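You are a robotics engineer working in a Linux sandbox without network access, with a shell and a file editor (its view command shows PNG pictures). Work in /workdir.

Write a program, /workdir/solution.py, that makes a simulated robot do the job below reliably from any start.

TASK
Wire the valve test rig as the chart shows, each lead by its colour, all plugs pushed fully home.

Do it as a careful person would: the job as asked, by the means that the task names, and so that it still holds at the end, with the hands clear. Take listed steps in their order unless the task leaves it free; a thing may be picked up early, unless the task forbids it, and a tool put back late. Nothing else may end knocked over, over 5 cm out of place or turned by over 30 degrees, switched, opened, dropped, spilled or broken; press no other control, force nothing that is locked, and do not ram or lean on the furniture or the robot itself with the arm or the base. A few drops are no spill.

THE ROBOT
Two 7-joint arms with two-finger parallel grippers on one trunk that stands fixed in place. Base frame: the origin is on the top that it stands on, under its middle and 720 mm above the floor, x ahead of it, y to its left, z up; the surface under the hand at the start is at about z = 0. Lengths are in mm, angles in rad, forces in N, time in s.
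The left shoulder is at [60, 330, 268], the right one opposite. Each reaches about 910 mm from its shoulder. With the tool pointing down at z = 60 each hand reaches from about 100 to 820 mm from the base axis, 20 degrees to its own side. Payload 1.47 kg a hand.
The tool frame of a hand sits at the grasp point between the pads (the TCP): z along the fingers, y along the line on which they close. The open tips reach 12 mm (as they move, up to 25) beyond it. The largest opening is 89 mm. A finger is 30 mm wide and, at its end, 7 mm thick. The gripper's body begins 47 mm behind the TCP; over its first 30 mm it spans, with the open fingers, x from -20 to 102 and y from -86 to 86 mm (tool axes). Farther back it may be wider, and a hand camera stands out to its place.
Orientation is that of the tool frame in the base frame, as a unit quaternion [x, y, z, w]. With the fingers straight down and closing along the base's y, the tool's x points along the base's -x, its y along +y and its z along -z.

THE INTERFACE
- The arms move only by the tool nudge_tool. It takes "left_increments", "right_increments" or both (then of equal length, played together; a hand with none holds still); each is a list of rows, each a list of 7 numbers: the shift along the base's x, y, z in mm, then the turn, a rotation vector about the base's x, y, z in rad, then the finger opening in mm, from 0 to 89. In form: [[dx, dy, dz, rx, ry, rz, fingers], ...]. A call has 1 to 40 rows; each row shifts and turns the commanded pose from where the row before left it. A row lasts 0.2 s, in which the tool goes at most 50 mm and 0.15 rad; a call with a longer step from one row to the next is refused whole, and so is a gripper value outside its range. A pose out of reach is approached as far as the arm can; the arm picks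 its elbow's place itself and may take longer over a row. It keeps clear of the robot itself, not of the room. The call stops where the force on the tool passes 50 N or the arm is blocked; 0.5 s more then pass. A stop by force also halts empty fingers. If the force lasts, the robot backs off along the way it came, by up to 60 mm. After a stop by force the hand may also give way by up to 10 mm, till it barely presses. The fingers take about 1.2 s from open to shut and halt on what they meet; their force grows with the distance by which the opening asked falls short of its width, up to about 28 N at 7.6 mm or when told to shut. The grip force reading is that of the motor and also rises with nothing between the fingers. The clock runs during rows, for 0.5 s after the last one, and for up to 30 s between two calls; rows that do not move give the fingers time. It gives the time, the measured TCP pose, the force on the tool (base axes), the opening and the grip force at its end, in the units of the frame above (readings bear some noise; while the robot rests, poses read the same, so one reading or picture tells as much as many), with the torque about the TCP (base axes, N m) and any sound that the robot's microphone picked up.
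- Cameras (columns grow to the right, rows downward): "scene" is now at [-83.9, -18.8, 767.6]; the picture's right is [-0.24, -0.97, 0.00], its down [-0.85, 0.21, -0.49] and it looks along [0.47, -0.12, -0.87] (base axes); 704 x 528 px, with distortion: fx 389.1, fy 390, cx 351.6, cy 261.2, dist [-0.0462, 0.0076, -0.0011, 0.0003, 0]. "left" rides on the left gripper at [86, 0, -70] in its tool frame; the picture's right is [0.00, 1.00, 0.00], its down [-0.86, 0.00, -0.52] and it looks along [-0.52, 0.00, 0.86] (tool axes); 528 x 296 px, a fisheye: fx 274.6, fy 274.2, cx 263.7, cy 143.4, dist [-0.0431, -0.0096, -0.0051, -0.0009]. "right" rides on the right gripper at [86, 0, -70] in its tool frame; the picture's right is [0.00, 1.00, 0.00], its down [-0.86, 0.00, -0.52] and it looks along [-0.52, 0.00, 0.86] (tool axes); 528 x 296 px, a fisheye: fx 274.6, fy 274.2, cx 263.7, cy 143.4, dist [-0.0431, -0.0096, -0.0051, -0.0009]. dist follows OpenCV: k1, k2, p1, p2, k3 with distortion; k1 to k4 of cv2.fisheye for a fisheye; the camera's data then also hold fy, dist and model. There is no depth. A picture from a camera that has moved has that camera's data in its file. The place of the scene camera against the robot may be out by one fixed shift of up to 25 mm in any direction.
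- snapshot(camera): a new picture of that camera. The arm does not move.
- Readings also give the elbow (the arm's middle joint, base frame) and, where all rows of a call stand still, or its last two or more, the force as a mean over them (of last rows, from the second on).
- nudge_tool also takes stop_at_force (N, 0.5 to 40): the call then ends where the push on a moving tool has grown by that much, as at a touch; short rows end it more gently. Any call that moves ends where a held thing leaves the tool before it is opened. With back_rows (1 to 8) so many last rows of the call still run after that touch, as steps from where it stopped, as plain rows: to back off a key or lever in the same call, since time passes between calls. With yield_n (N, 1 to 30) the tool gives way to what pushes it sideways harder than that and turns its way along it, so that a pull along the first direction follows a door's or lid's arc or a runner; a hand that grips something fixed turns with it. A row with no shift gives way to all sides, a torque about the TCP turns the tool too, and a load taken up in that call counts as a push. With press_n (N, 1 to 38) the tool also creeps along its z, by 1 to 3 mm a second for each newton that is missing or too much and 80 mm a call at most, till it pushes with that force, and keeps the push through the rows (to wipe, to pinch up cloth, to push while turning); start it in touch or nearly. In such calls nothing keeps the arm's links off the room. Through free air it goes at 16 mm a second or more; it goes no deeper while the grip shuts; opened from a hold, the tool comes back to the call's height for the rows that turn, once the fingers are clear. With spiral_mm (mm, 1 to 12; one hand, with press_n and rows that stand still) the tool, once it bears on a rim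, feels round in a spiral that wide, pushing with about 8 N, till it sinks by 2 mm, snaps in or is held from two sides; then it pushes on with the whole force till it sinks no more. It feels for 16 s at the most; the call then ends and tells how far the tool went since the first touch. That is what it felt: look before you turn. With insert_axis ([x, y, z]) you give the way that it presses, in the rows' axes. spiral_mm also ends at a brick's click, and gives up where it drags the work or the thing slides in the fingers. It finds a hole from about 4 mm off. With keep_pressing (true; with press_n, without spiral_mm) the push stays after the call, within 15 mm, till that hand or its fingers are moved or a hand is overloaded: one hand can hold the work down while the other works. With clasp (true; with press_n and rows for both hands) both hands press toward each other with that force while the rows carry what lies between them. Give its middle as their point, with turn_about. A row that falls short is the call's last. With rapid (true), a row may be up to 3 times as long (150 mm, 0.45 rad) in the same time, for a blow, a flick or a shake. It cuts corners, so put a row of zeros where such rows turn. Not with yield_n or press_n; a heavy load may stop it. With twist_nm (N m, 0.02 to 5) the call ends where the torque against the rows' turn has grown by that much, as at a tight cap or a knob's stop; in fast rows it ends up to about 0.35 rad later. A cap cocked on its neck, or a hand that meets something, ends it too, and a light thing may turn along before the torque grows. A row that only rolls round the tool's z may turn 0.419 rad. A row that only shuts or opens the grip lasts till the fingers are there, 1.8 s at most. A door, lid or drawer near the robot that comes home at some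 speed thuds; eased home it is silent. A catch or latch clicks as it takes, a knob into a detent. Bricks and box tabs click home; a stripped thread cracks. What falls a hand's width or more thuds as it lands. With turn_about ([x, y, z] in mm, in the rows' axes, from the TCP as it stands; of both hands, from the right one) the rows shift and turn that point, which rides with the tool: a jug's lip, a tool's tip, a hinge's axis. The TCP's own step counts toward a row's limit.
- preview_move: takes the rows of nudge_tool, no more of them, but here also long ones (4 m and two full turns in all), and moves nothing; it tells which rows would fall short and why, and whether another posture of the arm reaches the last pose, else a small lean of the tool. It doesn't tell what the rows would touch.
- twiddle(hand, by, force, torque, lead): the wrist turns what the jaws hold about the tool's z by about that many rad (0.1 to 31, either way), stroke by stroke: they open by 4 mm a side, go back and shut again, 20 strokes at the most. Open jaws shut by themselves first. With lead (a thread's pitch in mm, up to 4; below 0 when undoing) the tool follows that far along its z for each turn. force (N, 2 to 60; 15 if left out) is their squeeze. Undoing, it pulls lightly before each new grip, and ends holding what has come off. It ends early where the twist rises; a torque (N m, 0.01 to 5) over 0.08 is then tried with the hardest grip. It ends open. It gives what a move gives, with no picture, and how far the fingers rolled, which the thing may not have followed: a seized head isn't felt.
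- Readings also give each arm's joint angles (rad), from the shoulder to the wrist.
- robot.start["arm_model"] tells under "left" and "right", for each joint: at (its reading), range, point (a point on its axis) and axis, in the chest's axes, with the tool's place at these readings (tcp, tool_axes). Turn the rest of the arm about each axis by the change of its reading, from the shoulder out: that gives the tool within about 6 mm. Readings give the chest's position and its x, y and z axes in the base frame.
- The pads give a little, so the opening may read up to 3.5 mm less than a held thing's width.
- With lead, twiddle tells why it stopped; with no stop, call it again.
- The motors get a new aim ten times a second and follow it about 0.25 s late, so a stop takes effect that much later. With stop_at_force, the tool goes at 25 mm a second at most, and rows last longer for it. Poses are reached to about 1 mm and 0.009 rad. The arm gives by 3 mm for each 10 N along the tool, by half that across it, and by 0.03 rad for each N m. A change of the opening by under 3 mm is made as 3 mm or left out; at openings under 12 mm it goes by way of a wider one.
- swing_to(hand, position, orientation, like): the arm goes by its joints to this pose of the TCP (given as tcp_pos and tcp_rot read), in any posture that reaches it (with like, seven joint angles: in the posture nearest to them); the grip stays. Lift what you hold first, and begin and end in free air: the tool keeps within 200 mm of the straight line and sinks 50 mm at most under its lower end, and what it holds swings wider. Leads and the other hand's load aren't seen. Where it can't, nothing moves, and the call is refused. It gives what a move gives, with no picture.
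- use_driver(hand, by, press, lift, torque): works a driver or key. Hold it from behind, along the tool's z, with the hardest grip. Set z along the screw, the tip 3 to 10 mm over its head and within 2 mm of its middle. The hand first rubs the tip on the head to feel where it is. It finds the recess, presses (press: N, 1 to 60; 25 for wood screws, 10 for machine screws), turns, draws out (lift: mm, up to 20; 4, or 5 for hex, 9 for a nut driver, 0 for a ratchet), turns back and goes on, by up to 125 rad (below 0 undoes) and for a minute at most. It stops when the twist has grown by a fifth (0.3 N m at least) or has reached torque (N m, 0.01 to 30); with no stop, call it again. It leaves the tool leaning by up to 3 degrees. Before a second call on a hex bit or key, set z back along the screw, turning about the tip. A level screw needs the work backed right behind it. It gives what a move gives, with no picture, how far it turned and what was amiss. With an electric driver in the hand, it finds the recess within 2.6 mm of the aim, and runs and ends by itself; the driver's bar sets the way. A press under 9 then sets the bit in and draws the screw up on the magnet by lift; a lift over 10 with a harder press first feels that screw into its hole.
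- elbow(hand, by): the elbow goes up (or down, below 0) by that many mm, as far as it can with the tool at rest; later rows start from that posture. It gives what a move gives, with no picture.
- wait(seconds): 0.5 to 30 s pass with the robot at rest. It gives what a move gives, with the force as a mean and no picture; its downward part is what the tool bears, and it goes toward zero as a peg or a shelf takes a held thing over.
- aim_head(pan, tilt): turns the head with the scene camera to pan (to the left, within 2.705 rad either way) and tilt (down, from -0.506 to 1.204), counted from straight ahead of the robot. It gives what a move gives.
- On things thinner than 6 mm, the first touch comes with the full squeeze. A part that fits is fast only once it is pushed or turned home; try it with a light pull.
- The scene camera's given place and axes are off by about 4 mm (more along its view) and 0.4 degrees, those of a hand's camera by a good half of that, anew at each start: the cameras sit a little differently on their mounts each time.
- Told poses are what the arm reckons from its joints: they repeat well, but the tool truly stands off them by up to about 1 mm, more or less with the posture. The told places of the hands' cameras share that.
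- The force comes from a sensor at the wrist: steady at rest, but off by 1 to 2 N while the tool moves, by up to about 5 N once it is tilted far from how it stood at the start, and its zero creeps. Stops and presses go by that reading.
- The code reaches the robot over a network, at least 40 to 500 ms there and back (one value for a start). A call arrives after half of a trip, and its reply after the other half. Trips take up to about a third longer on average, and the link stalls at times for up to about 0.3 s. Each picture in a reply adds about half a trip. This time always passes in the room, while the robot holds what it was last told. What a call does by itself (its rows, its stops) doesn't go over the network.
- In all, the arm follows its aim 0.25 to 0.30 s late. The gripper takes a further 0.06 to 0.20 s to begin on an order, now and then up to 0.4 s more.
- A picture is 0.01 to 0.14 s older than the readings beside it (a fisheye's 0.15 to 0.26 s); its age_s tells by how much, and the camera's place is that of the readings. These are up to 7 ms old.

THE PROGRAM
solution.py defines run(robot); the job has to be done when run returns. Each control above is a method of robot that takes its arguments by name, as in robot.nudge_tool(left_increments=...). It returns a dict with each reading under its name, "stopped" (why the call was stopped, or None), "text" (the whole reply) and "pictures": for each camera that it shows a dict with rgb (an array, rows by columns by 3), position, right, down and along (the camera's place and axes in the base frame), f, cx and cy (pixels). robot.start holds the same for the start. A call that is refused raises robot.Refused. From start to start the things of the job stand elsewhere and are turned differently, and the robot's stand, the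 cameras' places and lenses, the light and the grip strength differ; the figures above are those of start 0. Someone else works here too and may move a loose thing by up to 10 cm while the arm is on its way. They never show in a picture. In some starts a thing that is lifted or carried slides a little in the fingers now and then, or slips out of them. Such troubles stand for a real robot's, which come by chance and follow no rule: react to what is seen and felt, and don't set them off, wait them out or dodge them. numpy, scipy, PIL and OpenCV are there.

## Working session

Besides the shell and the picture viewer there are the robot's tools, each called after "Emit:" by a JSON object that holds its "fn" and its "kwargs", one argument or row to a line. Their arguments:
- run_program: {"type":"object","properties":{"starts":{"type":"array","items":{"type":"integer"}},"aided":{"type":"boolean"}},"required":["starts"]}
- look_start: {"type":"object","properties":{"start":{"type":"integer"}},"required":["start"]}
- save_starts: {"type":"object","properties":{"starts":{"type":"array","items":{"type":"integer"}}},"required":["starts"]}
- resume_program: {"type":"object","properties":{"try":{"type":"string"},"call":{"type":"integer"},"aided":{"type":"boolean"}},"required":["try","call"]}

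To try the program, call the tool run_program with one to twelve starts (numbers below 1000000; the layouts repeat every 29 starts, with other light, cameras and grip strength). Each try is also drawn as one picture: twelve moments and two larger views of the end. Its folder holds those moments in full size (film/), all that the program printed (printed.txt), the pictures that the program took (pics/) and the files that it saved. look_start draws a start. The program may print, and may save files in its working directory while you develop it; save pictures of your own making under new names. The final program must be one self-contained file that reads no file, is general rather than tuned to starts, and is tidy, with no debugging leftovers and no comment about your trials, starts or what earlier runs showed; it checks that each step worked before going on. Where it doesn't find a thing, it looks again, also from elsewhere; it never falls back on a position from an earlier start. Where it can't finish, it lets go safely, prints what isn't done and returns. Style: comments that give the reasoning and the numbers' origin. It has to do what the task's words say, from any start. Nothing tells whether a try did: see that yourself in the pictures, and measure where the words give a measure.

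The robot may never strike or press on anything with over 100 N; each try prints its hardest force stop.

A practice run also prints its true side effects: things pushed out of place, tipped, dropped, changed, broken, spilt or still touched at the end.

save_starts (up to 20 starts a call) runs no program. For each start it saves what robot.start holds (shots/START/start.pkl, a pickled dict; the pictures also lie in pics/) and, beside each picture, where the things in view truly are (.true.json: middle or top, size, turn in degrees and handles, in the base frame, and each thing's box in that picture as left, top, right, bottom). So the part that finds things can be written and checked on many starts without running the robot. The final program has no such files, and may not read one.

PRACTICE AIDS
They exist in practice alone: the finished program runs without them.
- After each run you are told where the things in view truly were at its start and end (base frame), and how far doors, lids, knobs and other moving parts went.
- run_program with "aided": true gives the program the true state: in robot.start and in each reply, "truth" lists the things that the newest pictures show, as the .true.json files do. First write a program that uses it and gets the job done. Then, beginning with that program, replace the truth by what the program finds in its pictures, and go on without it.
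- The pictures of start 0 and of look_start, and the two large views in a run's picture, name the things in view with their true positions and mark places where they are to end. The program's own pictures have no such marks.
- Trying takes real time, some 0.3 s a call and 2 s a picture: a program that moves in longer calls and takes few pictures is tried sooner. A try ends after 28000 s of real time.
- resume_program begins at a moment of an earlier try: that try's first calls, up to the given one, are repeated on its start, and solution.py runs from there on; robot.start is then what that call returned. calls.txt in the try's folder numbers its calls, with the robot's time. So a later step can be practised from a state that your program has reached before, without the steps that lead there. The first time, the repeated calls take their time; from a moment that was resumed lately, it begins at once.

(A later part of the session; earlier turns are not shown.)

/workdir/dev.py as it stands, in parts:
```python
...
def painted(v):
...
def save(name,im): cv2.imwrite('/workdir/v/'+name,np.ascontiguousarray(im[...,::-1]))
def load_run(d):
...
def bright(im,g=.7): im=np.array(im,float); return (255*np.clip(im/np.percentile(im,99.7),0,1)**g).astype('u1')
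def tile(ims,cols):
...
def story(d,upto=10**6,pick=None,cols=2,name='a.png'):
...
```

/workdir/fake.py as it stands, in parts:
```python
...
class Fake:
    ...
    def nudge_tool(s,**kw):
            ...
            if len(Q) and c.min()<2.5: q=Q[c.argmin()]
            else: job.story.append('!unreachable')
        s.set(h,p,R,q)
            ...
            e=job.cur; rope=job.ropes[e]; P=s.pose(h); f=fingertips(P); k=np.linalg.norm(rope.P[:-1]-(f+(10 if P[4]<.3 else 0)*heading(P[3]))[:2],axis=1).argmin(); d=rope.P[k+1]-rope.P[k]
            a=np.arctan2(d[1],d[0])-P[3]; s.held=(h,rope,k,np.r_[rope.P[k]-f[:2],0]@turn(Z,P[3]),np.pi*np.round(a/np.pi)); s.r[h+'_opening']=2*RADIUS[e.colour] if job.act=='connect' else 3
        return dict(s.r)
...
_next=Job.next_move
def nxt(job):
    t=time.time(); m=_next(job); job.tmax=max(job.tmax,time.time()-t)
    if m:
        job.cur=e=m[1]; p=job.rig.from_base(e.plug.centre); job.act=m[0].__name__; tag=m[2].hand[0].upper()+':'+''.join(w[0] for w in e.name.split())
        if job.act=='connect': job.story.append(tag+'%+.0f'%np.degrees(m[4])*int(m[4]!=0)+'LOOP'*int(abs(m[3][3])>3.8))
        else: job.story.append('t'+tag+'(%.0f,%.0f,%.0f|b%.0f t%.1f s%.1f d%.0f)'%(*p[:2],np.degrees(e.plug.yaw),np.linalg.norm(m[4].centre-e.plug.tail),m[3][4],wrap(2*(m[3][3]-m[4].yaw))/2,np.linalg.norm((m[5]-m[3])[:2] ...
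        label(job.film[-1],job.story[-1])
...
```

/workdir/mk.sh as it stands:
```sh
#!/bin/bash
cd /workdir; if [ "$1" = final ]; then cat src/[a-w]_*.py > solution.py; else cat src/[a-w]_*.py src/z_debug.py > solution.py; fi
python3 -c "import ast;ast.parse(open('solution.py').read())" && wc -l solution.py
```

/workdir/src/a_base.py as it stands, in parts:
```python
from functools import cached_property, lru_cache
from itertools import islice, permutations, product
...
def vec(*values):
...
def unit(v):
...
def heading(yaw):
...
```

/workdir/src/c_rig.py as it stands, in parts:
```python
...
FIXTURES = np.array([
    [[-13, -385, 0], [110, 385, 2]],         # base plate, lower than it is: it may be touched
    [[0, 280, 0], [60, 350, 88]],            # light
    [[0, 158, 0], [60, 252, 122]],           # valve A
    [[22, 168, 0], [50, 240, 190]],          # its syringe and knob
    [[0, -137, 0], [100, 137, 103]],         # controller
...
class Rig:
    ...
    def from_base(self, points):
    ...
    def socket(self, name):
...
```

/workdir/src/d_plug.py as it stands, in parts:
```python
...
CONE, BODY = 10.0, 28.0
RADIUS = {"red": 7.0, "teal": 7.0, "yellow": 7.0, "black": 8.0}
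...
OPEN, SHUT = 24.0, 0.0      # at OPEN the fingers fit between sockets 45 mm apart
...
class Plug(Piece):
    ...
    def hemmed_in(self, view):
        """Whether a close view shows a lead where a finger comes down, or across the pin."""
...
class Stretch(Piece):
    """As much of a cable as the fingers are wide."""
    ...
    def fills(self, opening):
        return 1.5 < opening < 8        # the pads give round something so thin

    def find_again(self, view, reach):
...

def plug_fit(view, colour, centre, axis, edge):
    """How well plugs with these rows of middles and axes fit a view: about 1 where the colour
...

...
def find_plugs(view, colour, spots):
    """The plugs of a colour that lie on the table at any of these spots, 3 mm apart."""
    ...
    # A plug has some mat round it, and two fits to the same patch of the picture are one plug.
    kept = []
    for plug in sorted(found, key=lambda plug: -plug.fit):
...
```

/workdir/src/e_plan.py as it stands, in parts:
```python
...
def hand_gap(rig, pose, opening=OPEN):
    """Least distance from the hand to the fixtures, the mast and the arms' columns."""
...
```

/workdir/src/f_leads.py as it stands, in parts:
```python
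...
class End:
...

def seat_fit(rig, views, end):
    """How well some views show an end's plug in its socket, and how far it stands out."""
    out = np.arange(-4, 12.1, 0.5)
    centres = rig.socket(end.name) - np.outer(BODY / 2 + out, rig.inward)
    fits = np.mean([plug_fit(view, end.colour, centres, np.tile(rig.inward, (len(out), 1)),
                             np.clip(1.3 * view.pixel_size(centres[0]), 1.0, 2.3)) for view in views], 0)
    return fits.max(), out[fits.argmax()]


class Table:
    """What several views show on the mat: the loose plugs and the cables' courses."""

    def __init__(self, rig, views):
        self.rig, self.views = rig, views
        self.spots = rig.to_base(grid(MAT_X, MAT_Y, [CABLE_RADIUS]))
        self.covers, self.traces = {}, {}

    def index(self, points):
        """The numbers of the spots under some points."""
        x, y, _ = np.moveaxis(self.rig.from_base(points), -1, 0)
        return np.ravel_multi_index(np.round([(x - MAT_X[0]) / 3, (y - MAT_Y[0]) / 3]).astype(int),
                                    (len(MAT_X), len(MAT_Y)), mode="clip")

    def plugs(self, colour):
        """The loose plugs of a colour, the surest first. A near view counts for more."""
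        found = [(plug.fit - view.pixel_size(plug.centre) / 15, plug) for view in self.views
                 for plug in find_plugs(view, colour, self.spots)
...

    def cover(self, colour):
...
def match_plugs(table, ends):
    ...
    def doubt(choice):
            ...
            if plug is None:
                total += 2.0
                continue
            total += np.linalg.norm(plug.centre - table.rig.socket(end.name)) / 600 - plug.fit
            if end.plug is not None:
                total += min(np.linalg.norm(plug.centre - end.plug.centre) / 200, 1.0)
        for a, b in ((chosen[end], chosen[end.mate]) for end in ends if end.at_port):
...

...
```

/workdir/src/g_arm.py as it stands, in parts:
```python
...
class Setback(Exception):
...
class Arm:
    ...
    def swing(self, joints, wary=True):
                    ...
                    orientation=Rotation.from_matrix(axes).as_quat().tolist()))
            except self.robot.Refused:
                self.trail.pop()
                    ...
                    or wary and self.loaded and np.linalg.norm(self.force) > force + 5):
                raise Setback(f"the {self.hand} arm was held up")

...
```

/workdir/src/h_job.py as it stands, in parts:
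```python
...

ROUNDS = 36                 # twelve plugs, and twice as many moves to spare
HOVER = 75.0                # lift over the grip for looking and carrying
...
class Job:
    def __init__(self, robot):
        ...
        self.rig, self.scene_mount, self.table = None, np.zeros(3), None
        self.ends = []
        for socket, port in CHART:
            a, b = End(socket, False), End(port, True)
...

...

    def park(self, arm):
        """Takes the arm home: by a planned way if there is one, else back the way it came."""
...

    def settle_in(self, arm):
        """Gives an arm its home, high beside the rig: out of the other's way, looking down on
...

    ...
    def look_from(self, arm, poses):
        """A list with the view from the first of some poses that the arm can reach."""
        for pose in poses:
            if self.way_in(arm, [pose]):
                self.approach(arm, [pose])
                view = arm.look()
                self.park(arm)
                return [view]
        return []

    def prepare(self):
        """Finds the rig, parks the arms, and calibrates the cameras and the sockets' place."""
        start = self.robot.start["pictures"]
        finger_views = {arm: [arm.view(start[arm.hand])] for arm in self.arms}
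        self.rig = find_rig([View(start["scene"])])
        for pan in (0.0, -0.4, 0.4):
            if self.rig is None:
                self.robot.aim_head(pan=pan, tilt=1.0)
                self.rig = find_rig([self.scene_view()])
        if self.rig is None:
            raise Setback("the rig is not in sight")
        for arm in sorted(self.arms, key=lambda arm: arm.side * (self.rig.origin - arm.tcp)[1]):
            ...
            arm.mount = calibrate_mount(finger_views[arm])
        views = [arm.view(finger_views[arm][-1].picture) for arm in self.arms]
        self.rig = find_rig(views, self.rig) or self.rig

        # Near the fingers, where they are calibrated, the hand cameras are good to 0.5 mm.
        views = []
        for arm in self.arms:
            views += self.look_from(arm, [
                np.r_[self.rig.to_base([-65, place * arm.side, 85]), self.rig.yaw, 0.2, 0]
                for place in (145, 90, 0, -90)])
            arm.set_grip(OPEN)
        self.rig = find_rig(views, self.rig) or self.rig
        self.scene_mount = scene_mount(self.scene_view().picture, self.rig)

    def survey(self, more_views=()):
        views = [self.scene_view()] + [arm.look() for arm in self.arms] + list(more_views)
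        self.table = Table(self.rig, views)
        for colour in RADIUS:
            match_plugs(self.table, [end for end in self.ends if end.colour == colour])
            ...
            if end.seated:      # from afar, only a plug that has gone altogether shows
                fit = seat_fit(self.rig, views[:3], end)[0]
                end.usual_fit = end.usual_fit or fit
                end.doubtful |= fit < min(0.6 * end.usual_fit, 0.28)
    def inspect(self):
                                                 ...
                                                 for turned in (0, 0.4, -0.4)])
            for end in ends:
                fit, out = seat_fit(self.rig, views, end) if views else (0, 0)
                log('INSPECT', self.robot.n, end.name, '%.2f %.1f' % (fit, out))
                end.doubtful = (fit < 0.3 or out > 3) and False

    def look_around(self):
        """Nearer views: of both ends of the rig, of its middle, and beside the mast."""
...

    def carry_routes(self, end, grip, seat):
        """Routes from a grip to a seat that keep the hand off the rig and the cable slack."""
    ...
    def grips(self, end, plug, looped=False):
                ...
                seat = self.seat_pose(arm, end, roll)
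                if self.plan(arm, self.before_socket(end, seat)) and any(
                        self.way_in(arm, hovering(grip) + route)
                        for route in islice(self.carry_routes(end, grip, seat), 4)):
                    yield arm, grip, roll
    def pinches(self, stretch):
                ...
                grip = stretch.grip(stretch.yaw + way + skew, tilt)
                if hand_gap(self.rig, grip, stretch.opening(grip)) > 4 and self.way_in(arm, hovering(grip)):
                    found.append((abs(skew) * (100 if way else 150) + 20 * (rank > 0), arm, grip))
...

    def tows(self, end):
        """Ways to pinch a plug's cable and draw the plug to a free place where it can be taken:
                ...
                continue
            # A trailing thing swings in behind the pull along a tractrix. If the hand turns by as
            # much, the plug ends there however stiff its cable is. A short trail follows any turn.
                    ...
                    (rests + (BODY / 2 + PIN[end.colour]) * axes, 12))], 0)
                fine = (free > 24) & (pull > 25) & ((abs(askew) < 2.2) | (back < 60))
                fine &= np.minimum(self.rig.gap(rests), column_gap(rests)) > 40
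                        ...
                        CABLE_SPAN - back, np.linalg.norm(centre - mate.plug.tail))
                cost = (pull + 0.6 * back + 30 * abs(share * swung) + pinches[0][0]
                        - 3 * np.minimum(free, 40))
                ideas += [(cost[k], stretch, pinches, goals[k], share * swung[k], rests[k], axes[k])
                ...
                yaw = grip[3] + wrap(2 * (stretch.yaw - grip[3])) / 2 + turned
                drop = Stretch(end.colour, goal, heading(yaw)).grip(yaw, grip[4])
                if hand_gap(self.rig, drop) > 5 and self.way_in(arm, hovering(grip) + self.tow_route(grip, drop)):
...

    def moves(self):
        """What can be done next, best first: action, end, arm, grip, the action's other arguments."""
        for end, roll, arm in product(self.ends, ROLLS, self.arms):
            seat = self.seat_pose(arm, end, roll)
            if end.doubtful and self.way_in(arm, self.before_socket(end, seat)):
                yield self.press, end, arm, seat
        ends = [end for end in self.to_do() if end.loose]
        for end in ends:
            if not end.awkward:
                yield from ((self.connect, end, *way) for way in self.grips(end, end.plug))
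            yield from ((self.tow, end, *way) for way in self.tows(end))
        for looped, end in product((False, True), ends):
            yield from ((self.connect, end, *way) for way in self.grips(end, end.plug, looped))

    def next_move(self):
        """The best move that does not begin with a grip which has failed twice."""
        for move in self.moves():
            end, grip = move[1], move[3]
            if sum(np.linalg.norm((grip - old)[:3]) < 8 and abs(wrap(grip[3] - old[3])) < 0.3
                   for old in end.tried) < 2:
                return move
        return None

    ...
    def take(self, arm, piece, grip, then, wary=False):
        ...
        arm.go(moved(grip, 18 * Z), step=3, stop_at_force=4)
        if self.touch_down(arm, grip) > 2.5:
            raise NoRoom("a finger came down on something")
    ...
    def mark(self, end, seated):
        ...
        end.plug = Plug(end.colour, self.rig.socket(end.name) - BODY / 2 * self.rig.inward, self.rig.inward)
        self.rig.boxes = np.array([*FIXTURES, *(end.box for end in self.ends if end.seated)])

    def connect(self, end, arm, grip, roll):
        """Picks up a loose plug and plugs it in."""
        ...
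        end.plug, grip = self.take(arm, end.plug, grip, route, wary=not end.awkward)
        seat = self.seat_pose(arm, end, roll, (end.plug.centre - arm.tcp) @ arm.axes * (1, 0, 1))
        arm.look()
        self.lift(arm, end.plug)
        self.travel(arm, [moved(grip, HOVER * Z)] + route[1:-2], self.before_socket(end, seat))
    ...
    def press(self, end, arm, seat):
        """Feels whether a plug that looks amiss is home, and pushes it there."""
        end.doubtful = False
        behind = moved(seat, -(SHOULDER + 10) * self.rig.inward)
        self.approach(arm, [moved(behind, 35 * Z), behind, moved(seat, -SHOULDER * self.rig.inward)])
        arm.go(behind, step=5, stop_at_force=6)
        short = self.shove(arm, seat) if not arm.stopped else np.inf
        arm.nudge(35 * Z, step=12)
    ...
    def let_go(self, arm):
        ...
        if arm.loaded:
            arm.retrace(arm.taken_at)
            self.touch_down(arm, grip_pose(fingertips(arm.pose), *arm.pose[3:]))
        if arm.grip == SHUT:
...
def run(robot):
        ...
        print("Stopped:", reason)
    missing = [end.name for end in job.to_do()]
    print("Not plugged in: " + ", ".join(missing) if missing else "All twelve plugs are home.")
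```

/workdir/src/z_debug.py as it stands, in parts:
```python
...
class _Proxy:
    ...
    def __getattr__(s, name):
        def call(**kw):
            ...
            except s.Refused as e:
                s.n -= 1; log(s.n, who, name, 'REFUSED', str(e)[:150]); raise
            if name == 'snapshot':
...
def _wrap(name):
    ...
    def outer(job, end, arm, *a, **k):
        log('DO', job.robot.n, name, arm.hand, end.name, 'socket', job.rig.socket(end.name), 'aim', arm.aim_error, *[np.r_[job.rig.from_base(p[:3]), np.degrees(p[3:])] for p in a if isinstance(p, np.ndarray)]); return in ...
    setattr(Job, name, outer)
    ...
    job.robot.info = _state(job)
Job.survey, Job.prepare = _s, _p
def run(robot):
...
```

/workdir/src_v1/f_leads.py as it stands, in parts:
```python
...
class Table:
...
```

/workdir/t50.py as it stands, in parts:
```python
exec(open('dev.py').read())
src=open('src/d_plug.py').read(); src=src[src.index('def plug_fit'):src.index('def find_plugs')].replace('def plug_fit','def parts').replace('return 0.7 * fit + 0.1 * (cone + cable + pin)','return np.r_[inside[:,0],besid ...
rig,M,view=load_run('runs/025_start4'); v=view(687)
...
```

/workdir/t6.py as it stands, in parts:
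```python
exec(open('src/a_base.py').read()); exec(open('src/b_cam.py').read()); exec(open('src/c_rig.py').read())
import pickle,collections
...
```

View /workdir/v/a.png

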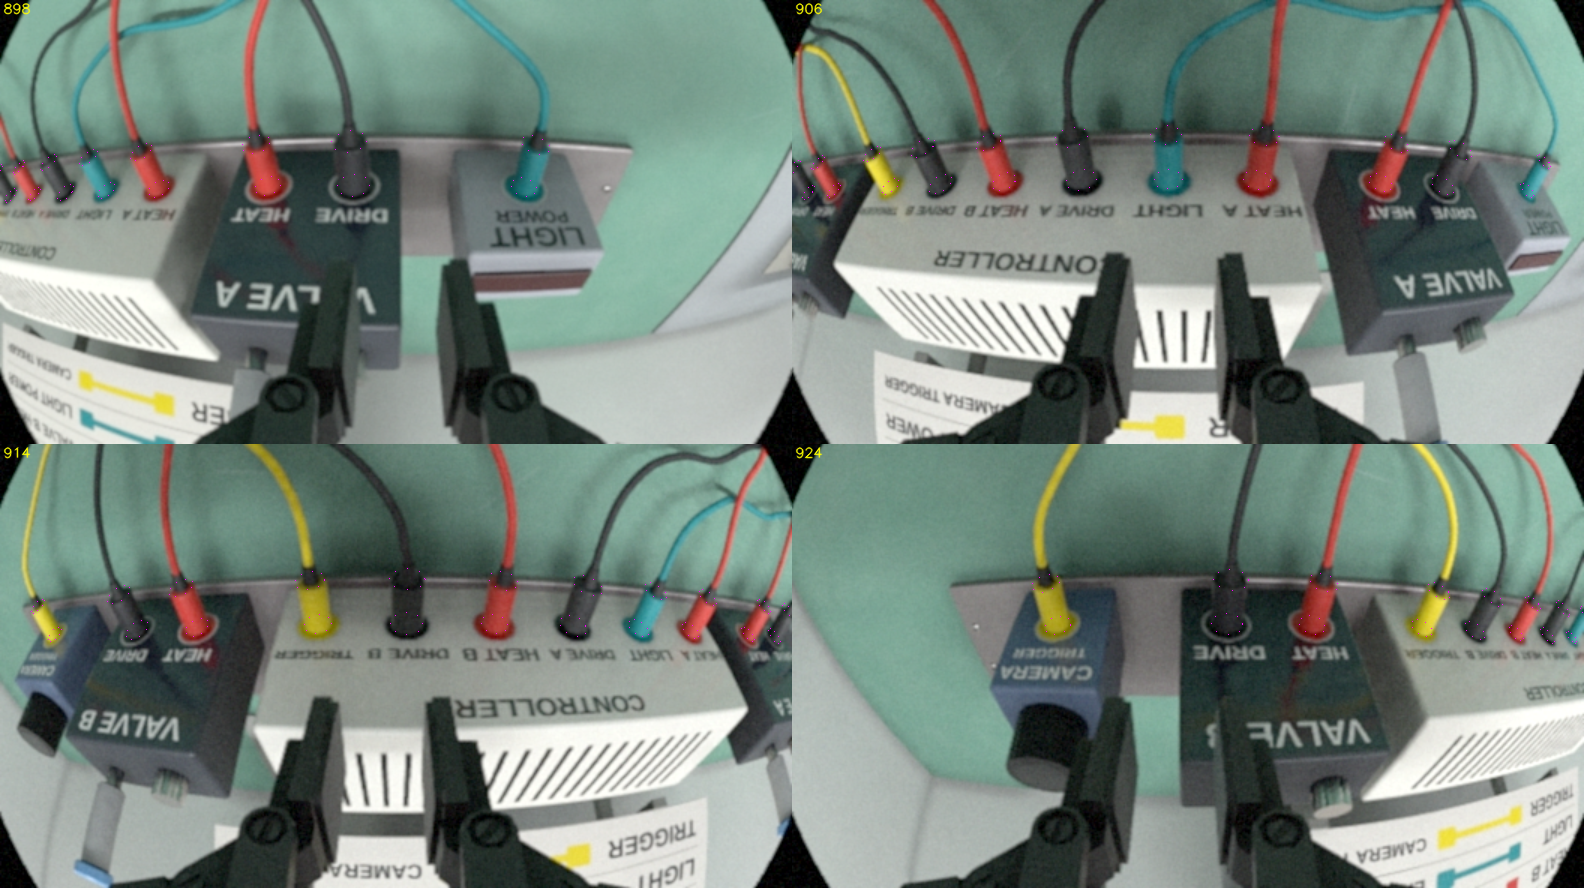

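```bash
cd /workdir; cat > t53.py <<'E'
exec(open('dev.py').read())
def stand_out(rig,view,end):
    out,aside=grid(np.arange(-6,16.1,0.5),np.arange(-2,2.1,1)).T
    rear=rig.socket(end.name)-np.outer(BODY+out,rig.inward)+np.outer(aside,rig.axes[:,1])
    across=unit(np.cross(rig.inward,rear[0]-view.position))
    def shade(paint,along,asides):
        return view.shade(paint,rear[:,None]+grid(along,asides)@[rig.inward,across]).mean(1)
    if end.colour=='black':
        fit=shade('black',(0,2,4),(-6.5,6.5))-shade('black',(-5,-7,-9),(-6.5,6.5))
    else:
        fit=shade('black',(-8,-6,-4,-2,0),(-1.5,1.5))-0.5*shade('black',(5,7,-14,-16),(-1.5,1.5))-0.5*(1-shade(end.colour,(6,10,14),(-3,3)))
    return fit.max(),out[fit.argmax()]
ims=[]
for run in sorted(glob.glob('runs/025_*')):
    rig,M,view=load_run(run); S={int(l.split()[1]):0 for l in open(run+'/log.txt') if l.startswith('INSPECT')}
    for n in S:
        k=max(k for k,m in M.items() if k<=n and m['who']=='look_from<inspect'); v=view(k)
        for l in open(run+'/log.txt'):
            if l.startswith(f'INSPECT {n} '):
                name=' '.join(l.split()[2:-2]); e=End(name,False); print('%s %s %.2f %.1f;'%(name,e.colour[0],*stand_out(rig,v,e)),end=' ')
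                if e.colour=='black':
                    c=v.project(rig.socket(name)-25*rig.inward).astype(int); cr=lambda im:cv2.resize(im[c[1]-30:c[1]+30,c[0]-20:c[0]+20],None,fx=3,fy=3); ims.append(np.vstack([cr(bright(v.picture['rgb'])),cr(painted(v))]))
    print()
save('a.png',tile(ims,12))
E
python3 t53.py
```

```text
VALVE A DRIVE b 0.85 2.0; VALVE A HEAT r 0.78 0.0; LIGHT POWER t 0.91 -2.0; DRIVE A b 0.91 0.5; HEAT A r 0.81 -2.0; LIGHT t 0.94 -2.5; DRIVE B b 0.84 0.5; HEAT B r 0.79 -1.5; TRIGGER y 0.78 -1.0; VALVE B DRIVE b 0.80 1.5; VALVE B HEAT r 0.77 0.5; CAMERA TRIGGER y 0.75 -1.0; 
VALVE A DRIVE b 0.87 1.0; VALVE A HEAT r 0.79 -0.5; LIGHT POWER t 0.93 -1.0; DRIVE A b 0.84 1.5; HEAT A r 0.80 0.0; LIGHT t 0.90 -1.5; DRIVE B b 0.71 2.0; HEAT B r 0.72 0.0; TRIGGER y 0.68 -1.5; VALVE B DRIVE b 0.82 2.5; VALVE B HEAT r 0.79 0.0; 
VALVE A DRIVE b 0.82 2.5; LIGHT POWER t 0.98 0.5; DRIVE A b 0.85 2.0; HEAT A r 0.74 -1.0; LIGHT t 0.93 -0.5; DRIVE B b 0.85 2.5; HEAT B r 0.68 0.0; TRIGGER y 0.74 -1.5; VALVE B DRIVE b 0.86 1.5; VALVE B HEAT r 0.79 -0.5; CAMERA TRIGGER y 0.72 -2.5; 
```

View /workdir/v/a.png

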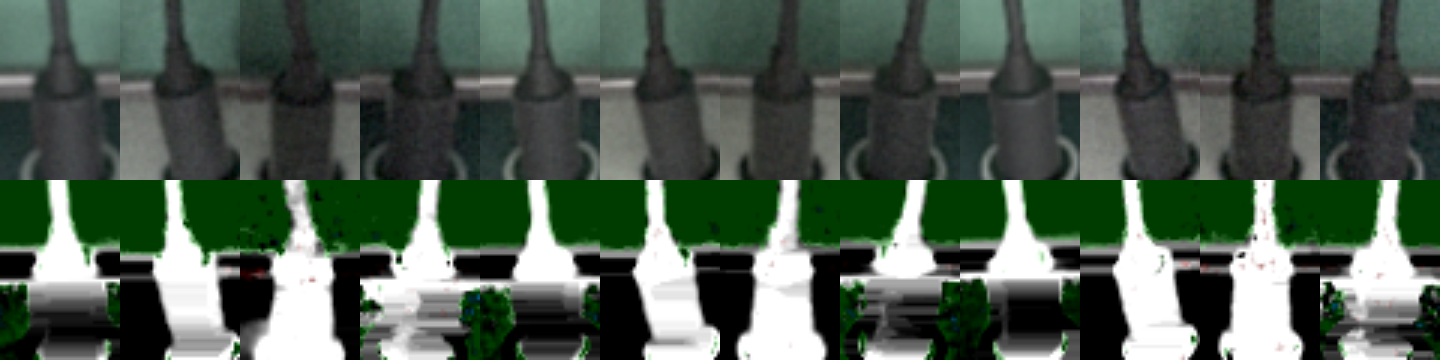

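```bash
cd /workdir; cp -r src src_v3; python3 - <<'E'
def sub(f,*pairs):
    s=open(f).read()
    for a,b in pairs:
        assert s.count(a)==1,(f,a,s.count(a)); s=s.replace(a,b)
    open(f,'w').write(s)
def between(f,a,b):
    s=open(f).read(); i=s.index(a); return s[i:s.index(b,i)]

sub('src/a_base.py',('from functools import','from contextlib import suppress\nfrom functools import'))
sub('src/g_arm.py',(between('src/g_arm.py','            except self.robot.Refused:','                raise Setback(f"the {self.hand} arm was held up")'),
'''            except self.robot.Refused:      # a straight move may pass nearer to the robot itself
                self.nudge(tcp - self.tcp, Rotation.from_matrix(axes @ self.axes.T).as_rotvec())
            # A lead that trails freely pulls with less than 2 N.
            if (self.stopped or np.linalg.norm(self.tcp - tcp) > 15 or abs(self.joints - part).max() > 0.7
                    or wary and self.loaded and np.linalg.norm(self.force) > force + 5):
'''))

sub('src/d_plug.py',('''        return 1.5 < opening < 8        # the pads give round something so thin
''','''        return 1.5 < opening < 12       # the pads give round something so thin; two may come along
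'''),('''def plug_fit(view''','''class Body(Stretch):
    """A plug's body, pinched like a cable in order to move it. The fingers turn it straight."""

    def __init__(self, plug):
        super().__init__(plug.colour, plug.centre - 6 * plug.axis, plug.axis)
        self.plug = plug

    def opening(self, grip):
        return 22 + 28 * abs(np.sin(grip[3] - self.yaw))

    def fills(self, opening):
        return 11 < opening < 22

    def find_again(self, view, reach):
        plug = self.plug.find_again(view, reach)
        return plug and Body(plug)


def plug_fit(view'''))

sub('src/f_leads.py',(between('src/f_leads.py','def seat_fit','class Table'),'''def seat_fit(rig, views, end):
    """How well some distant views show an end's plug in its socket."""
    centres = rig.socket(end.name) - np.outer(BODY / 2 + np.arange(-4, 5), rig.inward)
    axes = np.tile(rig.inward, (len(centres), 1))
    return np.mean([plug_fit(view, end.colour, centres, axes, 2.3) for view in views], 0).max()


def looks_home(rig, view, end):
    """Whether a close view from behind and above shows the rear of an end's plug within 3 mm of
    where it belongs. A coloured plug is marked there by its cone, a black one by its shoulders."""
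    out, aside = grid(np.arange(-6, 16.1, 0.5), np.arange(-2, 3)).T
    rear = rig.socket(end.name) - np.outer(BODY + out, rig.inward) + np.outer(aside, rig.axes[:, 1])
    axes = [rig.inward, unit(np.cross(rig.inward, rear[0] - view.position))]

    def shade(paint, along, half_width):
        return view.shade(paint, rear[:, None] + grid(along, (-half_width, half_width)) @ axes).mean(1)

    if end.colour == "black":
        fit = shade("black", (-1.5, 0.5, 2.5), 6.5) - shade("black", (-6.5, -8.5, -10.5), 6.5)
    else:
        fit = shade("black", np.arange(-7, 2, 2), 1.5) + (
            shade(end.colour, (7, 11, 15), 3) - shade("black", (6, 8, -13, -15), 1.5) - 1) / 2
    return fit.max() > 0.45 and out[fit.argmax()] <= 3


'''),(between('src/f_leads.py','        """The loose plugs of a colour, the surest','        kept = []'),
'''        """The loose plugs of a colour, the surest first. A near view counts for more. A find is
        doubted where a later, close view shows the place, and on the rig's plate, where the
        sockets look much the same."""
        found = []
        for count, view in enumerate(self.views, 1):
            for plug in find_plugs(view, colour, self.spots):
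                if self.rig.gap(plug.centre) < RADIUS[colour] or any(
                        later.pixel_size(plug.centre) < 0.9 and self.sees(later, plug)
                        for later in self.views[count:]):
                    plug.fit -= 0.25
                if plug.fit > 0.3 and self.sees(view, plug):
                    found.append((plug.fit - view.pixel_size(plug.centre) / 15, plug))
'''),('''    def plugs(self, colour):''','''    def sees(self, view, plug):
        return view.shows(plug.centre) and self.rig.in_sight(view, plug.centre[None])[0]

    def plugs(self, colour):'''),
('''                total += 2.0
''','''                total += 1.2
'''),('''/ 600 - plug.fit
            if end.plug is not None:
''','''/ 600 - 3 * plug.fit
            if end.plug is not None and end.plug.fit > 0.5:
'''))

f='src/h_job.py'
sub(f,('ROUNDS = 36                 # twelve plugs, and twice as many moves to spare','ROUNDS = 48                 # twelve plugs, and three times as many moves to spare'),
('''        self.ends = []
''','''        self.close_views = []       # those taken since a lead was last touched
        self.ends = []
'''),
(between(f,'    def park(self, arm):','    def settle_in'),'''    def way_home(self, arm):
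        here = arm.pose
        return next(filter(None, (self.plan(arm, [here] + way, start=arm.joints, finish=arm.home)
                                  for way in [[]] + self.ways_up(arm, here))), None)

    def park(self, arm):
        """Takes the arm home: by a planned way if there is one, else back the way it came."""
        for planned in (True, False, True):
            with suppress(Setback):
                way = self.way_home(arm) if planned else None
                if way is None:
                    arm.retrace(0)
                for joints in way[1:] if way else ():
                    arm.swing(joints)
                if abs(arm.joints - arm.home).max() > 0.03:
                    arm.swing(arm.home)
                arm.trail = []
                return
        raise Setback(f"the {arm.hand} arm cannot get back")

'''),
(between(f,'        for pose in poses:\n            if self.way_in(arm, [pose])','    def prepare'),'''        views = []
        for pose in poses:
            if not views and self.way_in(arm, [pose]):
                with suppress(Setback):
                    self.approach(arm, [pose])
                    views.append(arm.look())
                self.park(arm)
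        return views

'''),
('''for arm in self.arms] + list(more_views)
        self.table = Table(self.rig, views)
''','''for arm in self.arms]
        self.table = Table(self.rig, views + self.close_views[-3:] + list(more_views))
'''),
('''                fit = seat_fit(self.rig, views[:3], end)[0]
''','''                fit = seat_fit(self.rig, views, end)
'''),
(between(f,'            for end in ends:\n                fit, out','    def look_around'),'''            for end in ends:
                end.doubtful = not (views and looks_home(self.rig, views[0], end))

'''),
('stretch.opening(grip)) > 4 and','stretch.opening(grip)) > 2.5 and'),
(between(f,'    def tows(self, end):','            # A trailing thing'),'''    def handles(self, end, course):
        """The pieces of a lead by which its plug might be moved, and how far behind it they are."""
        if not end.awkward:
            yield Body(end.plug), 0
        arc = np.r_[0, np.linalg.norm(np.diff(course, axis=0), axis=1).cumsum()]
        for back in (20, 38, 58, 80, 105, 135, 170, 210):
            if back < arc[-1] - 60:
                front, centre, rear = course[np.searchsorted(arc, back + vec(-14, 0, 14))]
                if self.table.cover(end.colour)[self.table.index(centre)] > 0.3:
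                    yield Stretch(end.colour, centre, unit(front - rear)), back

    def tows(self, end, margin=16):
        """Ways to pinch a lead, that far from all others, and draw its plug to a free place where
        it can be taken: arm, grip, the piece to pinch, and the pose that lays it down."""
        plug, mate, table = end.plug, end.mate, self.table
        course = table.course(plug, mate.plug.tail if mate.plug else self.rig.socket(mate.name))
        room = table.room(plug, course)
        shifts = grid(np.arange(-232, 233, 16), np.arange(-232, 233, 16), [0])
        pull = np.linalg.norm(shifts, axis=1)
        ideas = []
        for stretch, back in self.handles(end, course):
            centre = stretch.centre
            around = room[table.index(centre + np.outer((-14, 0, 14), stretch.axis))].min()
            pinches = around > margin + 6 * (back == 0) and self.pinches(stretch)
            if not pinches:
                continue
'''),
('fine = (free > 24) &','fine = (free > 1.5 * margin) &'),
('''+ pinches[0][0]
                        - 3 * np.minimum(free, 40))''','''+ pinches[0][0]
                        - 3 * np.minimum(free, 40) - 10 * min(around, 20))'''),
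('''drop = Stretch(end.colour, goal, heading(yaw)).grip(yaw, grip[4])''','''drop = Stretch(end.colour, goal, heading(yaw)).grip(yaw, grip[4])'''),
(between(f,'        for end, roll, arm in product(self.ends, ROLLS','    def next_move'),'''        for end, roll, arm in product(self.ends, ROLLS, self.arms):
            seat = self.seat_pose(arm, end, roll)
            if end.doubtful and self.way_in(arm, self.behind_plug(seat)):
                yield self.press, end, arm, seat
        ends = [end for end in self.to_do() if end.loose]
        for end in ends:    # what is stuck by the panel comes out before other leads close it in
            if (self.rig.gap(end.plug.centre) < 80 and end.mate.seated == end.at_port
                    and len(end.tried) < 3 and not any(self.grips(end, end.plug))):
                yield from ((self.tow, end, *way) for way in self.tows(end))
        for end in ends:
            if not end.awkward:
                yield from ((self.connect, end, *way) for way in self.grips(end, end.plug))
            yield from ((self.tow, end, *way) for way in self.tows(end))
        for looped, end in product((False, True), ends):
            yield from ((self.connect, end, *way) for way in self.grips(end, end.plug, looped))
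        for end in self.to_do():    # in a tight spot, or out of sight under other leads
            if end.plug is not None and (end.loose or self.looked_around):
                yield from ((self.tow, end, *way) for way in self.tows(end, 6))

'''),
('''        """The best move that does not begin with a grip which has failed twice."""
''','''        """The best move that does not begin with a grip which has failed twice."""
        self.rig.boxes = np.array([*FIXTURES, *(end.box for end in self.ends
                                                if end.seated and not end.doubtful)])
'''),
('''    def carry_routes(''','''    def behind_plug(self, seat):
        """The way in to the rear of a seated plug."""
        behind = moved(seat, -(SHOULDER + 10) * self.rig.inward)
        return [moved(behind, 35 * Z), behind, moved(seat, -SHOULDER * self.rig.inward)]

    def carry_routes('''),
(between(f,'            view = arm.look()\n            piece = piece.find_again','        if self.touch_down(arm, grip) > 2.5'),'''            view = arm.look()
            if reach > 9:
                self.close_views.append(view)
            piece = piece.find_again(view, reach)
            if piece is None:
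                raise Setback("the lead is not where it was seen")
            grip = piece.grip(*grip[3:5])
            gap = hand_gap(self.rig, grip, arm.grip)
            if gap < -1.5 or wary and reach > 9 and piece.hemmed_in(view):
                raise NoRoom("no room for the fingers")
            grip = moved(grip, min(gap - 1.5, 0) * self.rig.inward)     # the opening has 3 mm to spare
            if reach > 9:
                self.travel(arm, [moved(grip, LOW * Z)], [grip] + then)
        self.close_views = []
        arm.go(moved(grip, 18 * Z), step=3, stop_at_force=4)
'''),
('''        self.rig.boxes = np.array([*FIXTURES, *(end.box for end in self.ends if end.seated)])

    def connect''','''        if seated:
            self.rig.boxes = np.array([*self.rig.boxes, end.box])

    def connect'''),
('''(1, 0, 1))
        arm.look()
''','''(1, 0, 1))
'''),
('''self.before_socket(end, seat))
        arm.look()
''','''self.before_socket(end, seat))
'''),
(between(f,'        behind = moved(seat, -(SHOULDER + 10) * self.rig.inward)\n        self.approach','        short = self.shove(arm, seat) if'),'''        way = self.behind_plug(seat)
        arm.set_grip(OPEN)
        self.approach(arm, way)
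        arm.go(way[1], step=5, stop_at_force=6)
'''),
('''            arm.retrace(arm.taken_at)
''','''            with suppress(Setback):
                arm.retrace(arm.taken_at)
'''),
)
s=open(f).read()
s=s.replace("if end.plug is not None and (end.loose or self.looked_around):","if end.loose or thorough and end.plug is not None:").replace("    def moves(self):","    def moves(self, thorough):").replace("    def next_move(self):","    def next_move(self, thorough=False):").replace("in self.moves():","in self.moves(thorough):")
open(f,'w').write(s)
E
grep -n "def work" -A28 src/h_job.py
```

```text
557:    def work(self):
558-        inspected = False
559-        for _ in range(ROUNDS):
560-            self.survey()
561-            move = self.next_move()
562-            if move is None and self.to_do():
563-                self.survey(self.look_around())
564-                move = self.next_move()
565-            if move is None and not inspected:
566-                self.inspect()
567-                move, inspected = self.next_move(), True
568-            if move is None:
569-                return
570-            action, end, arm, grip, *arguments = move
571-            end.tried.append(grip)
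572-            inspected &= action == self.press
573-            try:
574-                action(end, arm, grip, *arguments)
575-            except Setback as setback:
576-                print(f"{end.name}: {setback}")
577-                end.awkward |= isinstance(setback, NoRoom)
578-            self.let_go(arm)
579-
580-
581-def run(robot):
582-    job = Job(robot)
583-    try:
584-        job.prepare()
585-        job.work()
```

```bash
cd /workdir; cat > ed.py <<'E'
def sub(f,*pairs):
    s=open(f).read()
    for a,b in pairs:
        assert s.count(a)==1,(f,a,s.count(a)); s=s.replace(a,b)
    open(f,'w').write(s)
def between(f,a,b):
    s=open(f).read(); i=s.index(a); return s[i:s.index(b,i)]
E
python3 - <<'E'
exec(open('ed.py').read())
f='src/h_job.py'
sub(f,('and end.mate.seated == end.at_port','and (end.mate.seated or not end.at_port)'),
('''                self.survey(self.look_around())
                move = self.next_move()''','''                self.survey(self.look_around())
                move = self.next_move(thorough=True)'''),
('''        end.doubtful = False
        way =''','''        way ='''),
('''    missing = [end.name for end in job.to_do()]
    print("Not plugged in: " + ", ".join(missing) if missing else "All twelve plugs are home.")''',
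'''    missing = [end.name for end in job.ends if end.doubtful or not end.seated]
    print("Not known to be home: " + ", ".join(missing) if missing else "All twelve plugs are home.")'''))
sub('fake.py',('def nxt(job):\n    t=time.time(); m=_next(job)','def nxt(job,**k):\n    t=time.time(); m=_next(job,**k)'),
("job.act=m[0].__name__;","job.act=m[0].__name__; job.body=isinstance(m[4],Body);"),
("if job.act=='connect' else 3","if job.act=='connect' or job.body else 3"),
("job.story.append('t'+tag+","job.story.append('t'+'B'*job.body+tag+"))
sub('src/z_debug.py',("log(s.n, who, name, 'REFUSED', str(e)[:150])","log(s.n, who, name, 'REFUSED', str(e)[:150], ','.join('%.2f' % v for v in kw.get('like', ())))"),
("*[np.r_[job.rig.from_base(p[:3]), np.degrees(p[3:])] for p in a if isinstance(p, np.ndarray)])","*[np.r_[job.rig.from_base(p[:3]), np.degrees(p[3:])] for p in a if isinstance(p, np.ndarray)], *['BODY' for p in a if isinstance(p, Body)])"),
("Job.survey, Job.prepare = _s, _p","_lh = looks_home\ndef looks_home(rig, view, end):\n    r = _lh(rig, view, end); log('INSPECT', end.name, r); return r\nJob.survey, Job.prepare = _s, _p"))
E
(python3 fake.py $(seq 0 2 28) > f1.txt 2>&1 &) ; python3 fake.py $(seq 1 2 28) > f2.txt 2>&1; sleep 20; sort -n f1.txt f2.txt | sed 's/!unreachable/!U/g; s/!no room for /!NR/g' | cut -c1-300
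```

```text
0 [ 423 -138] OK 15 c378 4s/1s tBL:HA(-59,86,-93|b18 t0.6 s-0.3 d40) tBR:VBH(-253,-273,-112|b18 t0.6 s0.0 d25) !U
1 [423 -38] OK 17 c463 5s/1s tBL:T(-53,-119,100|b18 t0.6 s-0.7 d27) tL:DA(-340,-33,-107|b63 t0.6 s-0.3 d56) tL:DA(-339,-50,-138|b64 t0.1 s0.0 d34) tL:DA(-333,-55,-149|b25 t0.1 s0.0 d25) tBR:CT(-10,-409,-66|b18 t0.6 s0.0 d39)
2 [ 423 -138] OK 18 c517 8s/2s tR:HA(-64,41,-93|b26 t0.6 s0.0 d25) tBR:T(-42,-117,102|b18 t0.6 s0.5 d44) tBL:VAH(-42,397,86|b18 t0.1 s0.0 d25) tR:CT(-6,-394,-57|b41 t0.6 s0.3 d46) tR:CT(-2,-402,-45|b25 t0.6 s0.3 d46) !U
3 [ 423 -138] OK 15 c369 4s/1s tL:HA(-44,60,-85|b25 t0.6 s-0.5 d46) tBL:T(-59,-87,91|b18 t0.6 s-0.7 d25) !U
4 [423  12] OK 16 c411 3s/1s tL:DA(-312,8,-106|b23 t0.1 s0.0 d34) !NR tL:DB(-114,-109,89|b24 t0.1 s0.0 d72)
5 [423 -38] OK 22 c450 4s/1s tL:T(-59,-94,75|b24 t0.1 s0.0 d25) !NR tR:DA(-169,114,-90|b136 t0.1 s0.0 d68) !NR !NR tL:VBD(-142,-345,-71|b62 t0.1 s0.0 d61) tL:VAD(-173,317,96|b24 t0.1 s0.0 d25)
6 [423 -38] OK 18 c483 8s/1s tBL:HA(-64,43,-93|b18 t0.6 s-0.3 d46) tBL:T(-42,-89,98|b18 t0.6 s-0.9 d26) tR:HB(-332,41,105|b60 t0.1 s0.0 d76) tBL:VAH(-47,370,90|b18 t0.1 s0.0 d41) tBR:CT(-1,-404,-66|b18 t0.6 s0.0 d56) tBL:VAD(-224,287,104|b18 t0.1 s0.0 d25)
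7 [ 373 -138] OK 14 c435 6s/2s tBR:HA(-54,8,-92|b18 t0.6 s-0.5 d75) tBL:T(-110,50,97|b18 t0.1 s0.0 d25) L:T-15
8 [ 423 -138] OK 19 c414 4s/1s tL:T(-35,-57,88|b43 t0.6 s0.7 d55) !NR tL:HA(-70,111,-96|b43 t0.1 s0.0 d76) tL:LP(-38,345,74|b61 t0.1 s0.0 d88) !U !U
9 [373 112] OK 17 c535 12s/5s tBL:HA(-40,114,-96|b18 t0.6 s-0.7 d54) tR:T(-28,-60,90|b136 t0.6 s0.5 d188) tBL:VAH(-28,404,62|b18 t0.1 s0.0 d23) tR:VBH(-195,-302,-99|b107 t0.1 s0.0 d111) tR:CT(-95,-314,-24|b25 t0.1 s0.0 d25) R:CT-15
10 [ 323 -188] OK 18 c518 7s/1s tL:HA(-37,108,-90|b25 t0.6 s0.9 d79) R:T+15 !NR tR:DB(-89,-146,101|b26 t0.1 s0.0 d57) tR:VBD(-56,-372,-72|b25 t0.1 s0.0 d25) tBR:VBH(-178,-311,-97|b18 t0.1 s0.0 d72)
11 [423  12] OK 25 c513 8s/1s tL:HA(-33,70,-88|b24 t0.6 s-0.9 d89) tBR:T(-55,-107,103|b18 t0.6 s0.3 d40) tBR:CT(5,-400,-59|b18 t0.6 s-0.3 d72) !NR tR:DB(-135,-63,75|b135 t0.1 s0.0 d185) !NR tL:DA(-80,141,-91|b43 t0.1 s0.0 d91) !NR tL:HB(-87,41,69|b25 t0.1 s0.0 d57) tL:VBH(-214,-298,-113|b170 t0.1 s0
12 [ 423 -138] OK 16 c396 4s/1s tBL:HA(-40,99,-95|b18 t0.6 s0.9 d34) tBL:VAH(-19,412,65|b18 t0.6 s0.0 d41) tBR:VBH(-263,-267,-116|b18 t0.6 s-0.7 d25) !U
13 [ 423 -138] OK 21 c442 4s/1s tL:HA(-55,104,-95|b203 t0.6 s-0.3 d201) tL:L(-36,18,-82|b105 t0.1 s0.0 d97) !NR tR:DB(-114,-112,87|b164 t0.1 s0.0 d90) !NR tR:VBH(-151,-325,-92|b22 t0.1 s0.0 d25) !U
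14 [ 423 -138] OK 20 c430 4s/1s !NR tL:HA(-141,-45,-99|b25 t0.1 s0.0 d25) tL:LP(-47,366,69|b42 t0.1 s0.0 d72) !NR tR:VBH(-160,-293,-80|b60 t0.1 s0.0 d47) !U
15 [ 423 -138] OK 18 c407 4s/1s tBL:T(-62,-43,92|b18 t0.6 s0.3 d24) !NR tL:HA(-88,102,-91|b25 t0.1 s0.0 d69) tBR:VBH(-248,-276,-114|b18 t0.1 s0.0 d25) !U
16 [ 373 -138] OK 20 c502 7s/2s tL:HA(-30,51,-89|b25 t0.6 s0.7 d89) tBL:T(-66,18,95|b18 t0.1 s0.0 d91) tBL:VAH(-36,381,80|b18 t0.1 s0.0 d41) tR:CT(-29,-312,-51|b26 t0.1 s0.0 d41) !NR tL:L(-93,125,-93|b85 t0.1 s0.0 d55) tBR:VBH(-216,-300,-108|b18 t0.1 s0.0 d25)
17 [423 -38] OK 17 c454 6s/1s tBL:T(-41,-121,98|b18 t0.6 s-0.9 d26) tBL:VAH(-51,390,86|b18 t0.1 s0.0 d25) tL:CT(-16,-400,-62|b63 t0.6 s0.0 d34) tBR:CT(-19,-406,-48|b18 t0.1 s0.0 d41) tL:VBH(-242,-285,-114|b24 t0.1 s0.0 d25)
18 [ 423 -138] OK 29 c557 6s/1s tL:HA(-62,114,-106|b62 t0.6 s-0.3 d60) !NR tL:HA(-82,139,-74|b41 t0.1 s0.0 d25) tBR:CT(-40,-400,-85|b18 t0.1 s0.0 d25) tBL:VAH(32,450,66|b18 t0.1 s0.0 d34) tL:LP(-43,375,72|b27 t0.1 s0.0 d41) !U !NR tL:HA(-94,113,5|b59 t0.1 s0.0 d47) !NR tL:HA(-81,106,-28|b61 t0.1 s0.
19 [ 373 -188] OK 18 c537 13s/2s tR:HA(-31,-42,-90|b61 t0.6 s-0.7 d95) tL:T(-77,26,88|b135 t0.6 s0.0 d102) tL:VAH(-19,336,97|b118 t0.1 s0.0 d96) R:T-15 L:L-15 tBL:LP(-53,364,65|b18 t0.6 s0.0 d25) tBR:DA(-292,-37,-102|b18 t0.6 s0.0 d47) tBL:DA(-268,-12,-99|b18 t0.6 s0.0 d25)
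20 [423 -88] OK 13 c347 3s/1s tBL:HA(-39,86,-94|b18 t0.6 s-0.7 d54)
21 [423 -38] OK 19 c470 5s/1s tL:HA(-35,2,-88|b26 t0.6 s0.5 d59) tL:DA(-308,-11,-108|b43 t0.1 s0.0 d41) tL:VAH(-40,354,83|b43 t0.6 s0.0 d72) tL:LP(-54,367,68|b85 t0.1 s0.0 d104) !NR tR:VBD(-154,-362,-90|b24 t0.1 s0.0 d34)
22 [423 -38] OK 19 c475 5s/1s tL:HA(-29,24,-86|b24 t0.6 s-0.9 d89) tL:L(-43,142,-89|b42 t0.6 s-0.7 d74) !NR tL:L(-96,168,-73|b109 t0.1 s0.0 d125) tBL:VAD(-236,287,110|b18 t0.1 s0.0 d25) tL:VBD(-253,-311,-109|b42 t0.1 s0.0 d41)
23 [ 373 -188] OK 16 c451 4s/1s tBR:T(-40,-74,89|b18 t0.6 s-0.7 d34) !NR tR:VBH(-166,-320,-95|b42 t0.1 s0.0 d34)
24 [423 -88] OK 28 c559 7s/1s tBL:HA(-47,104,-88|b18 t0.6 s-0.7 d56) tBL:T(-48,24,91|b18 t0.6 s-0.7 d25) tL:CT(-27,-346,-73|b40 t0.6 s0.0 d57) !NR tL:L(-107,125,-105|b104 t0.1 s0.0 d71) tL:L(-108,114,-75|b27 t0.1 s0.0 d25) !NR tL:VAH(-55,413,78|b83 t0.1 s0.0 d107) !NR tR:VBH(-178,-316,-97|b26 t0.1 s
25 [ 423 -138] OK 17 c378 4s/1s tBL:HA(-67,94,-92|b18 t0.1 s0.0 d25) !NR tL:HB(-102,-130,105|b62 t0.1 s0.0 d91) !U
26 [423 -38] OK 20 c499 7s/1s tR:HB(-324,62,106|b43 t0.6 s0.0 d120) tBL:VAH(-36,386,84|b18 t0.1 s0.0 d41) tBR:CT(-50,-388,-70|b18 t0.1 s0.0 d25) !NR tL:VBH(-226,-278,-98|b83 t0.1 s0.0 d120) tBL:VAD(-241,275,107|b18 t0.1 s0.0 d25) tL:VBD(-251,-320,-113|b42 t0.1 s0.0 d41)
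27 [423 -38] OK 21 c470 6s/1s tL:HB(-317,60,99|b61 t0.6 s-0.9 d67) !NR tR:DB(-112,-116,89|b64 t0.1 s0.0 d41) !NR tL:L(-90,125,-103|b40 t0.1 s0.0 d79) tL:LP(-43,373,68|b23 t0.1 s0.0 d41) tL:VBH(-256,-266,-112|b25 t0.1 s0.0 d41)
28 [ 423 -138] OK 20 c511 7s/1s tL:HA(-35,16,-83|b24 t0.6 s-0.7 d53) tBR:T(-54,-115,93|b18 t0.6 s-0.5 d26) tL:L(-82,106,-103|b41 t0.1 s0.0 d82) !NR tR:DB(-142,-96,92|b165 t0.1 s0.0 d91) tL:LP(-22,369,69|b43 t0.6 s0.0 d104) !U
```

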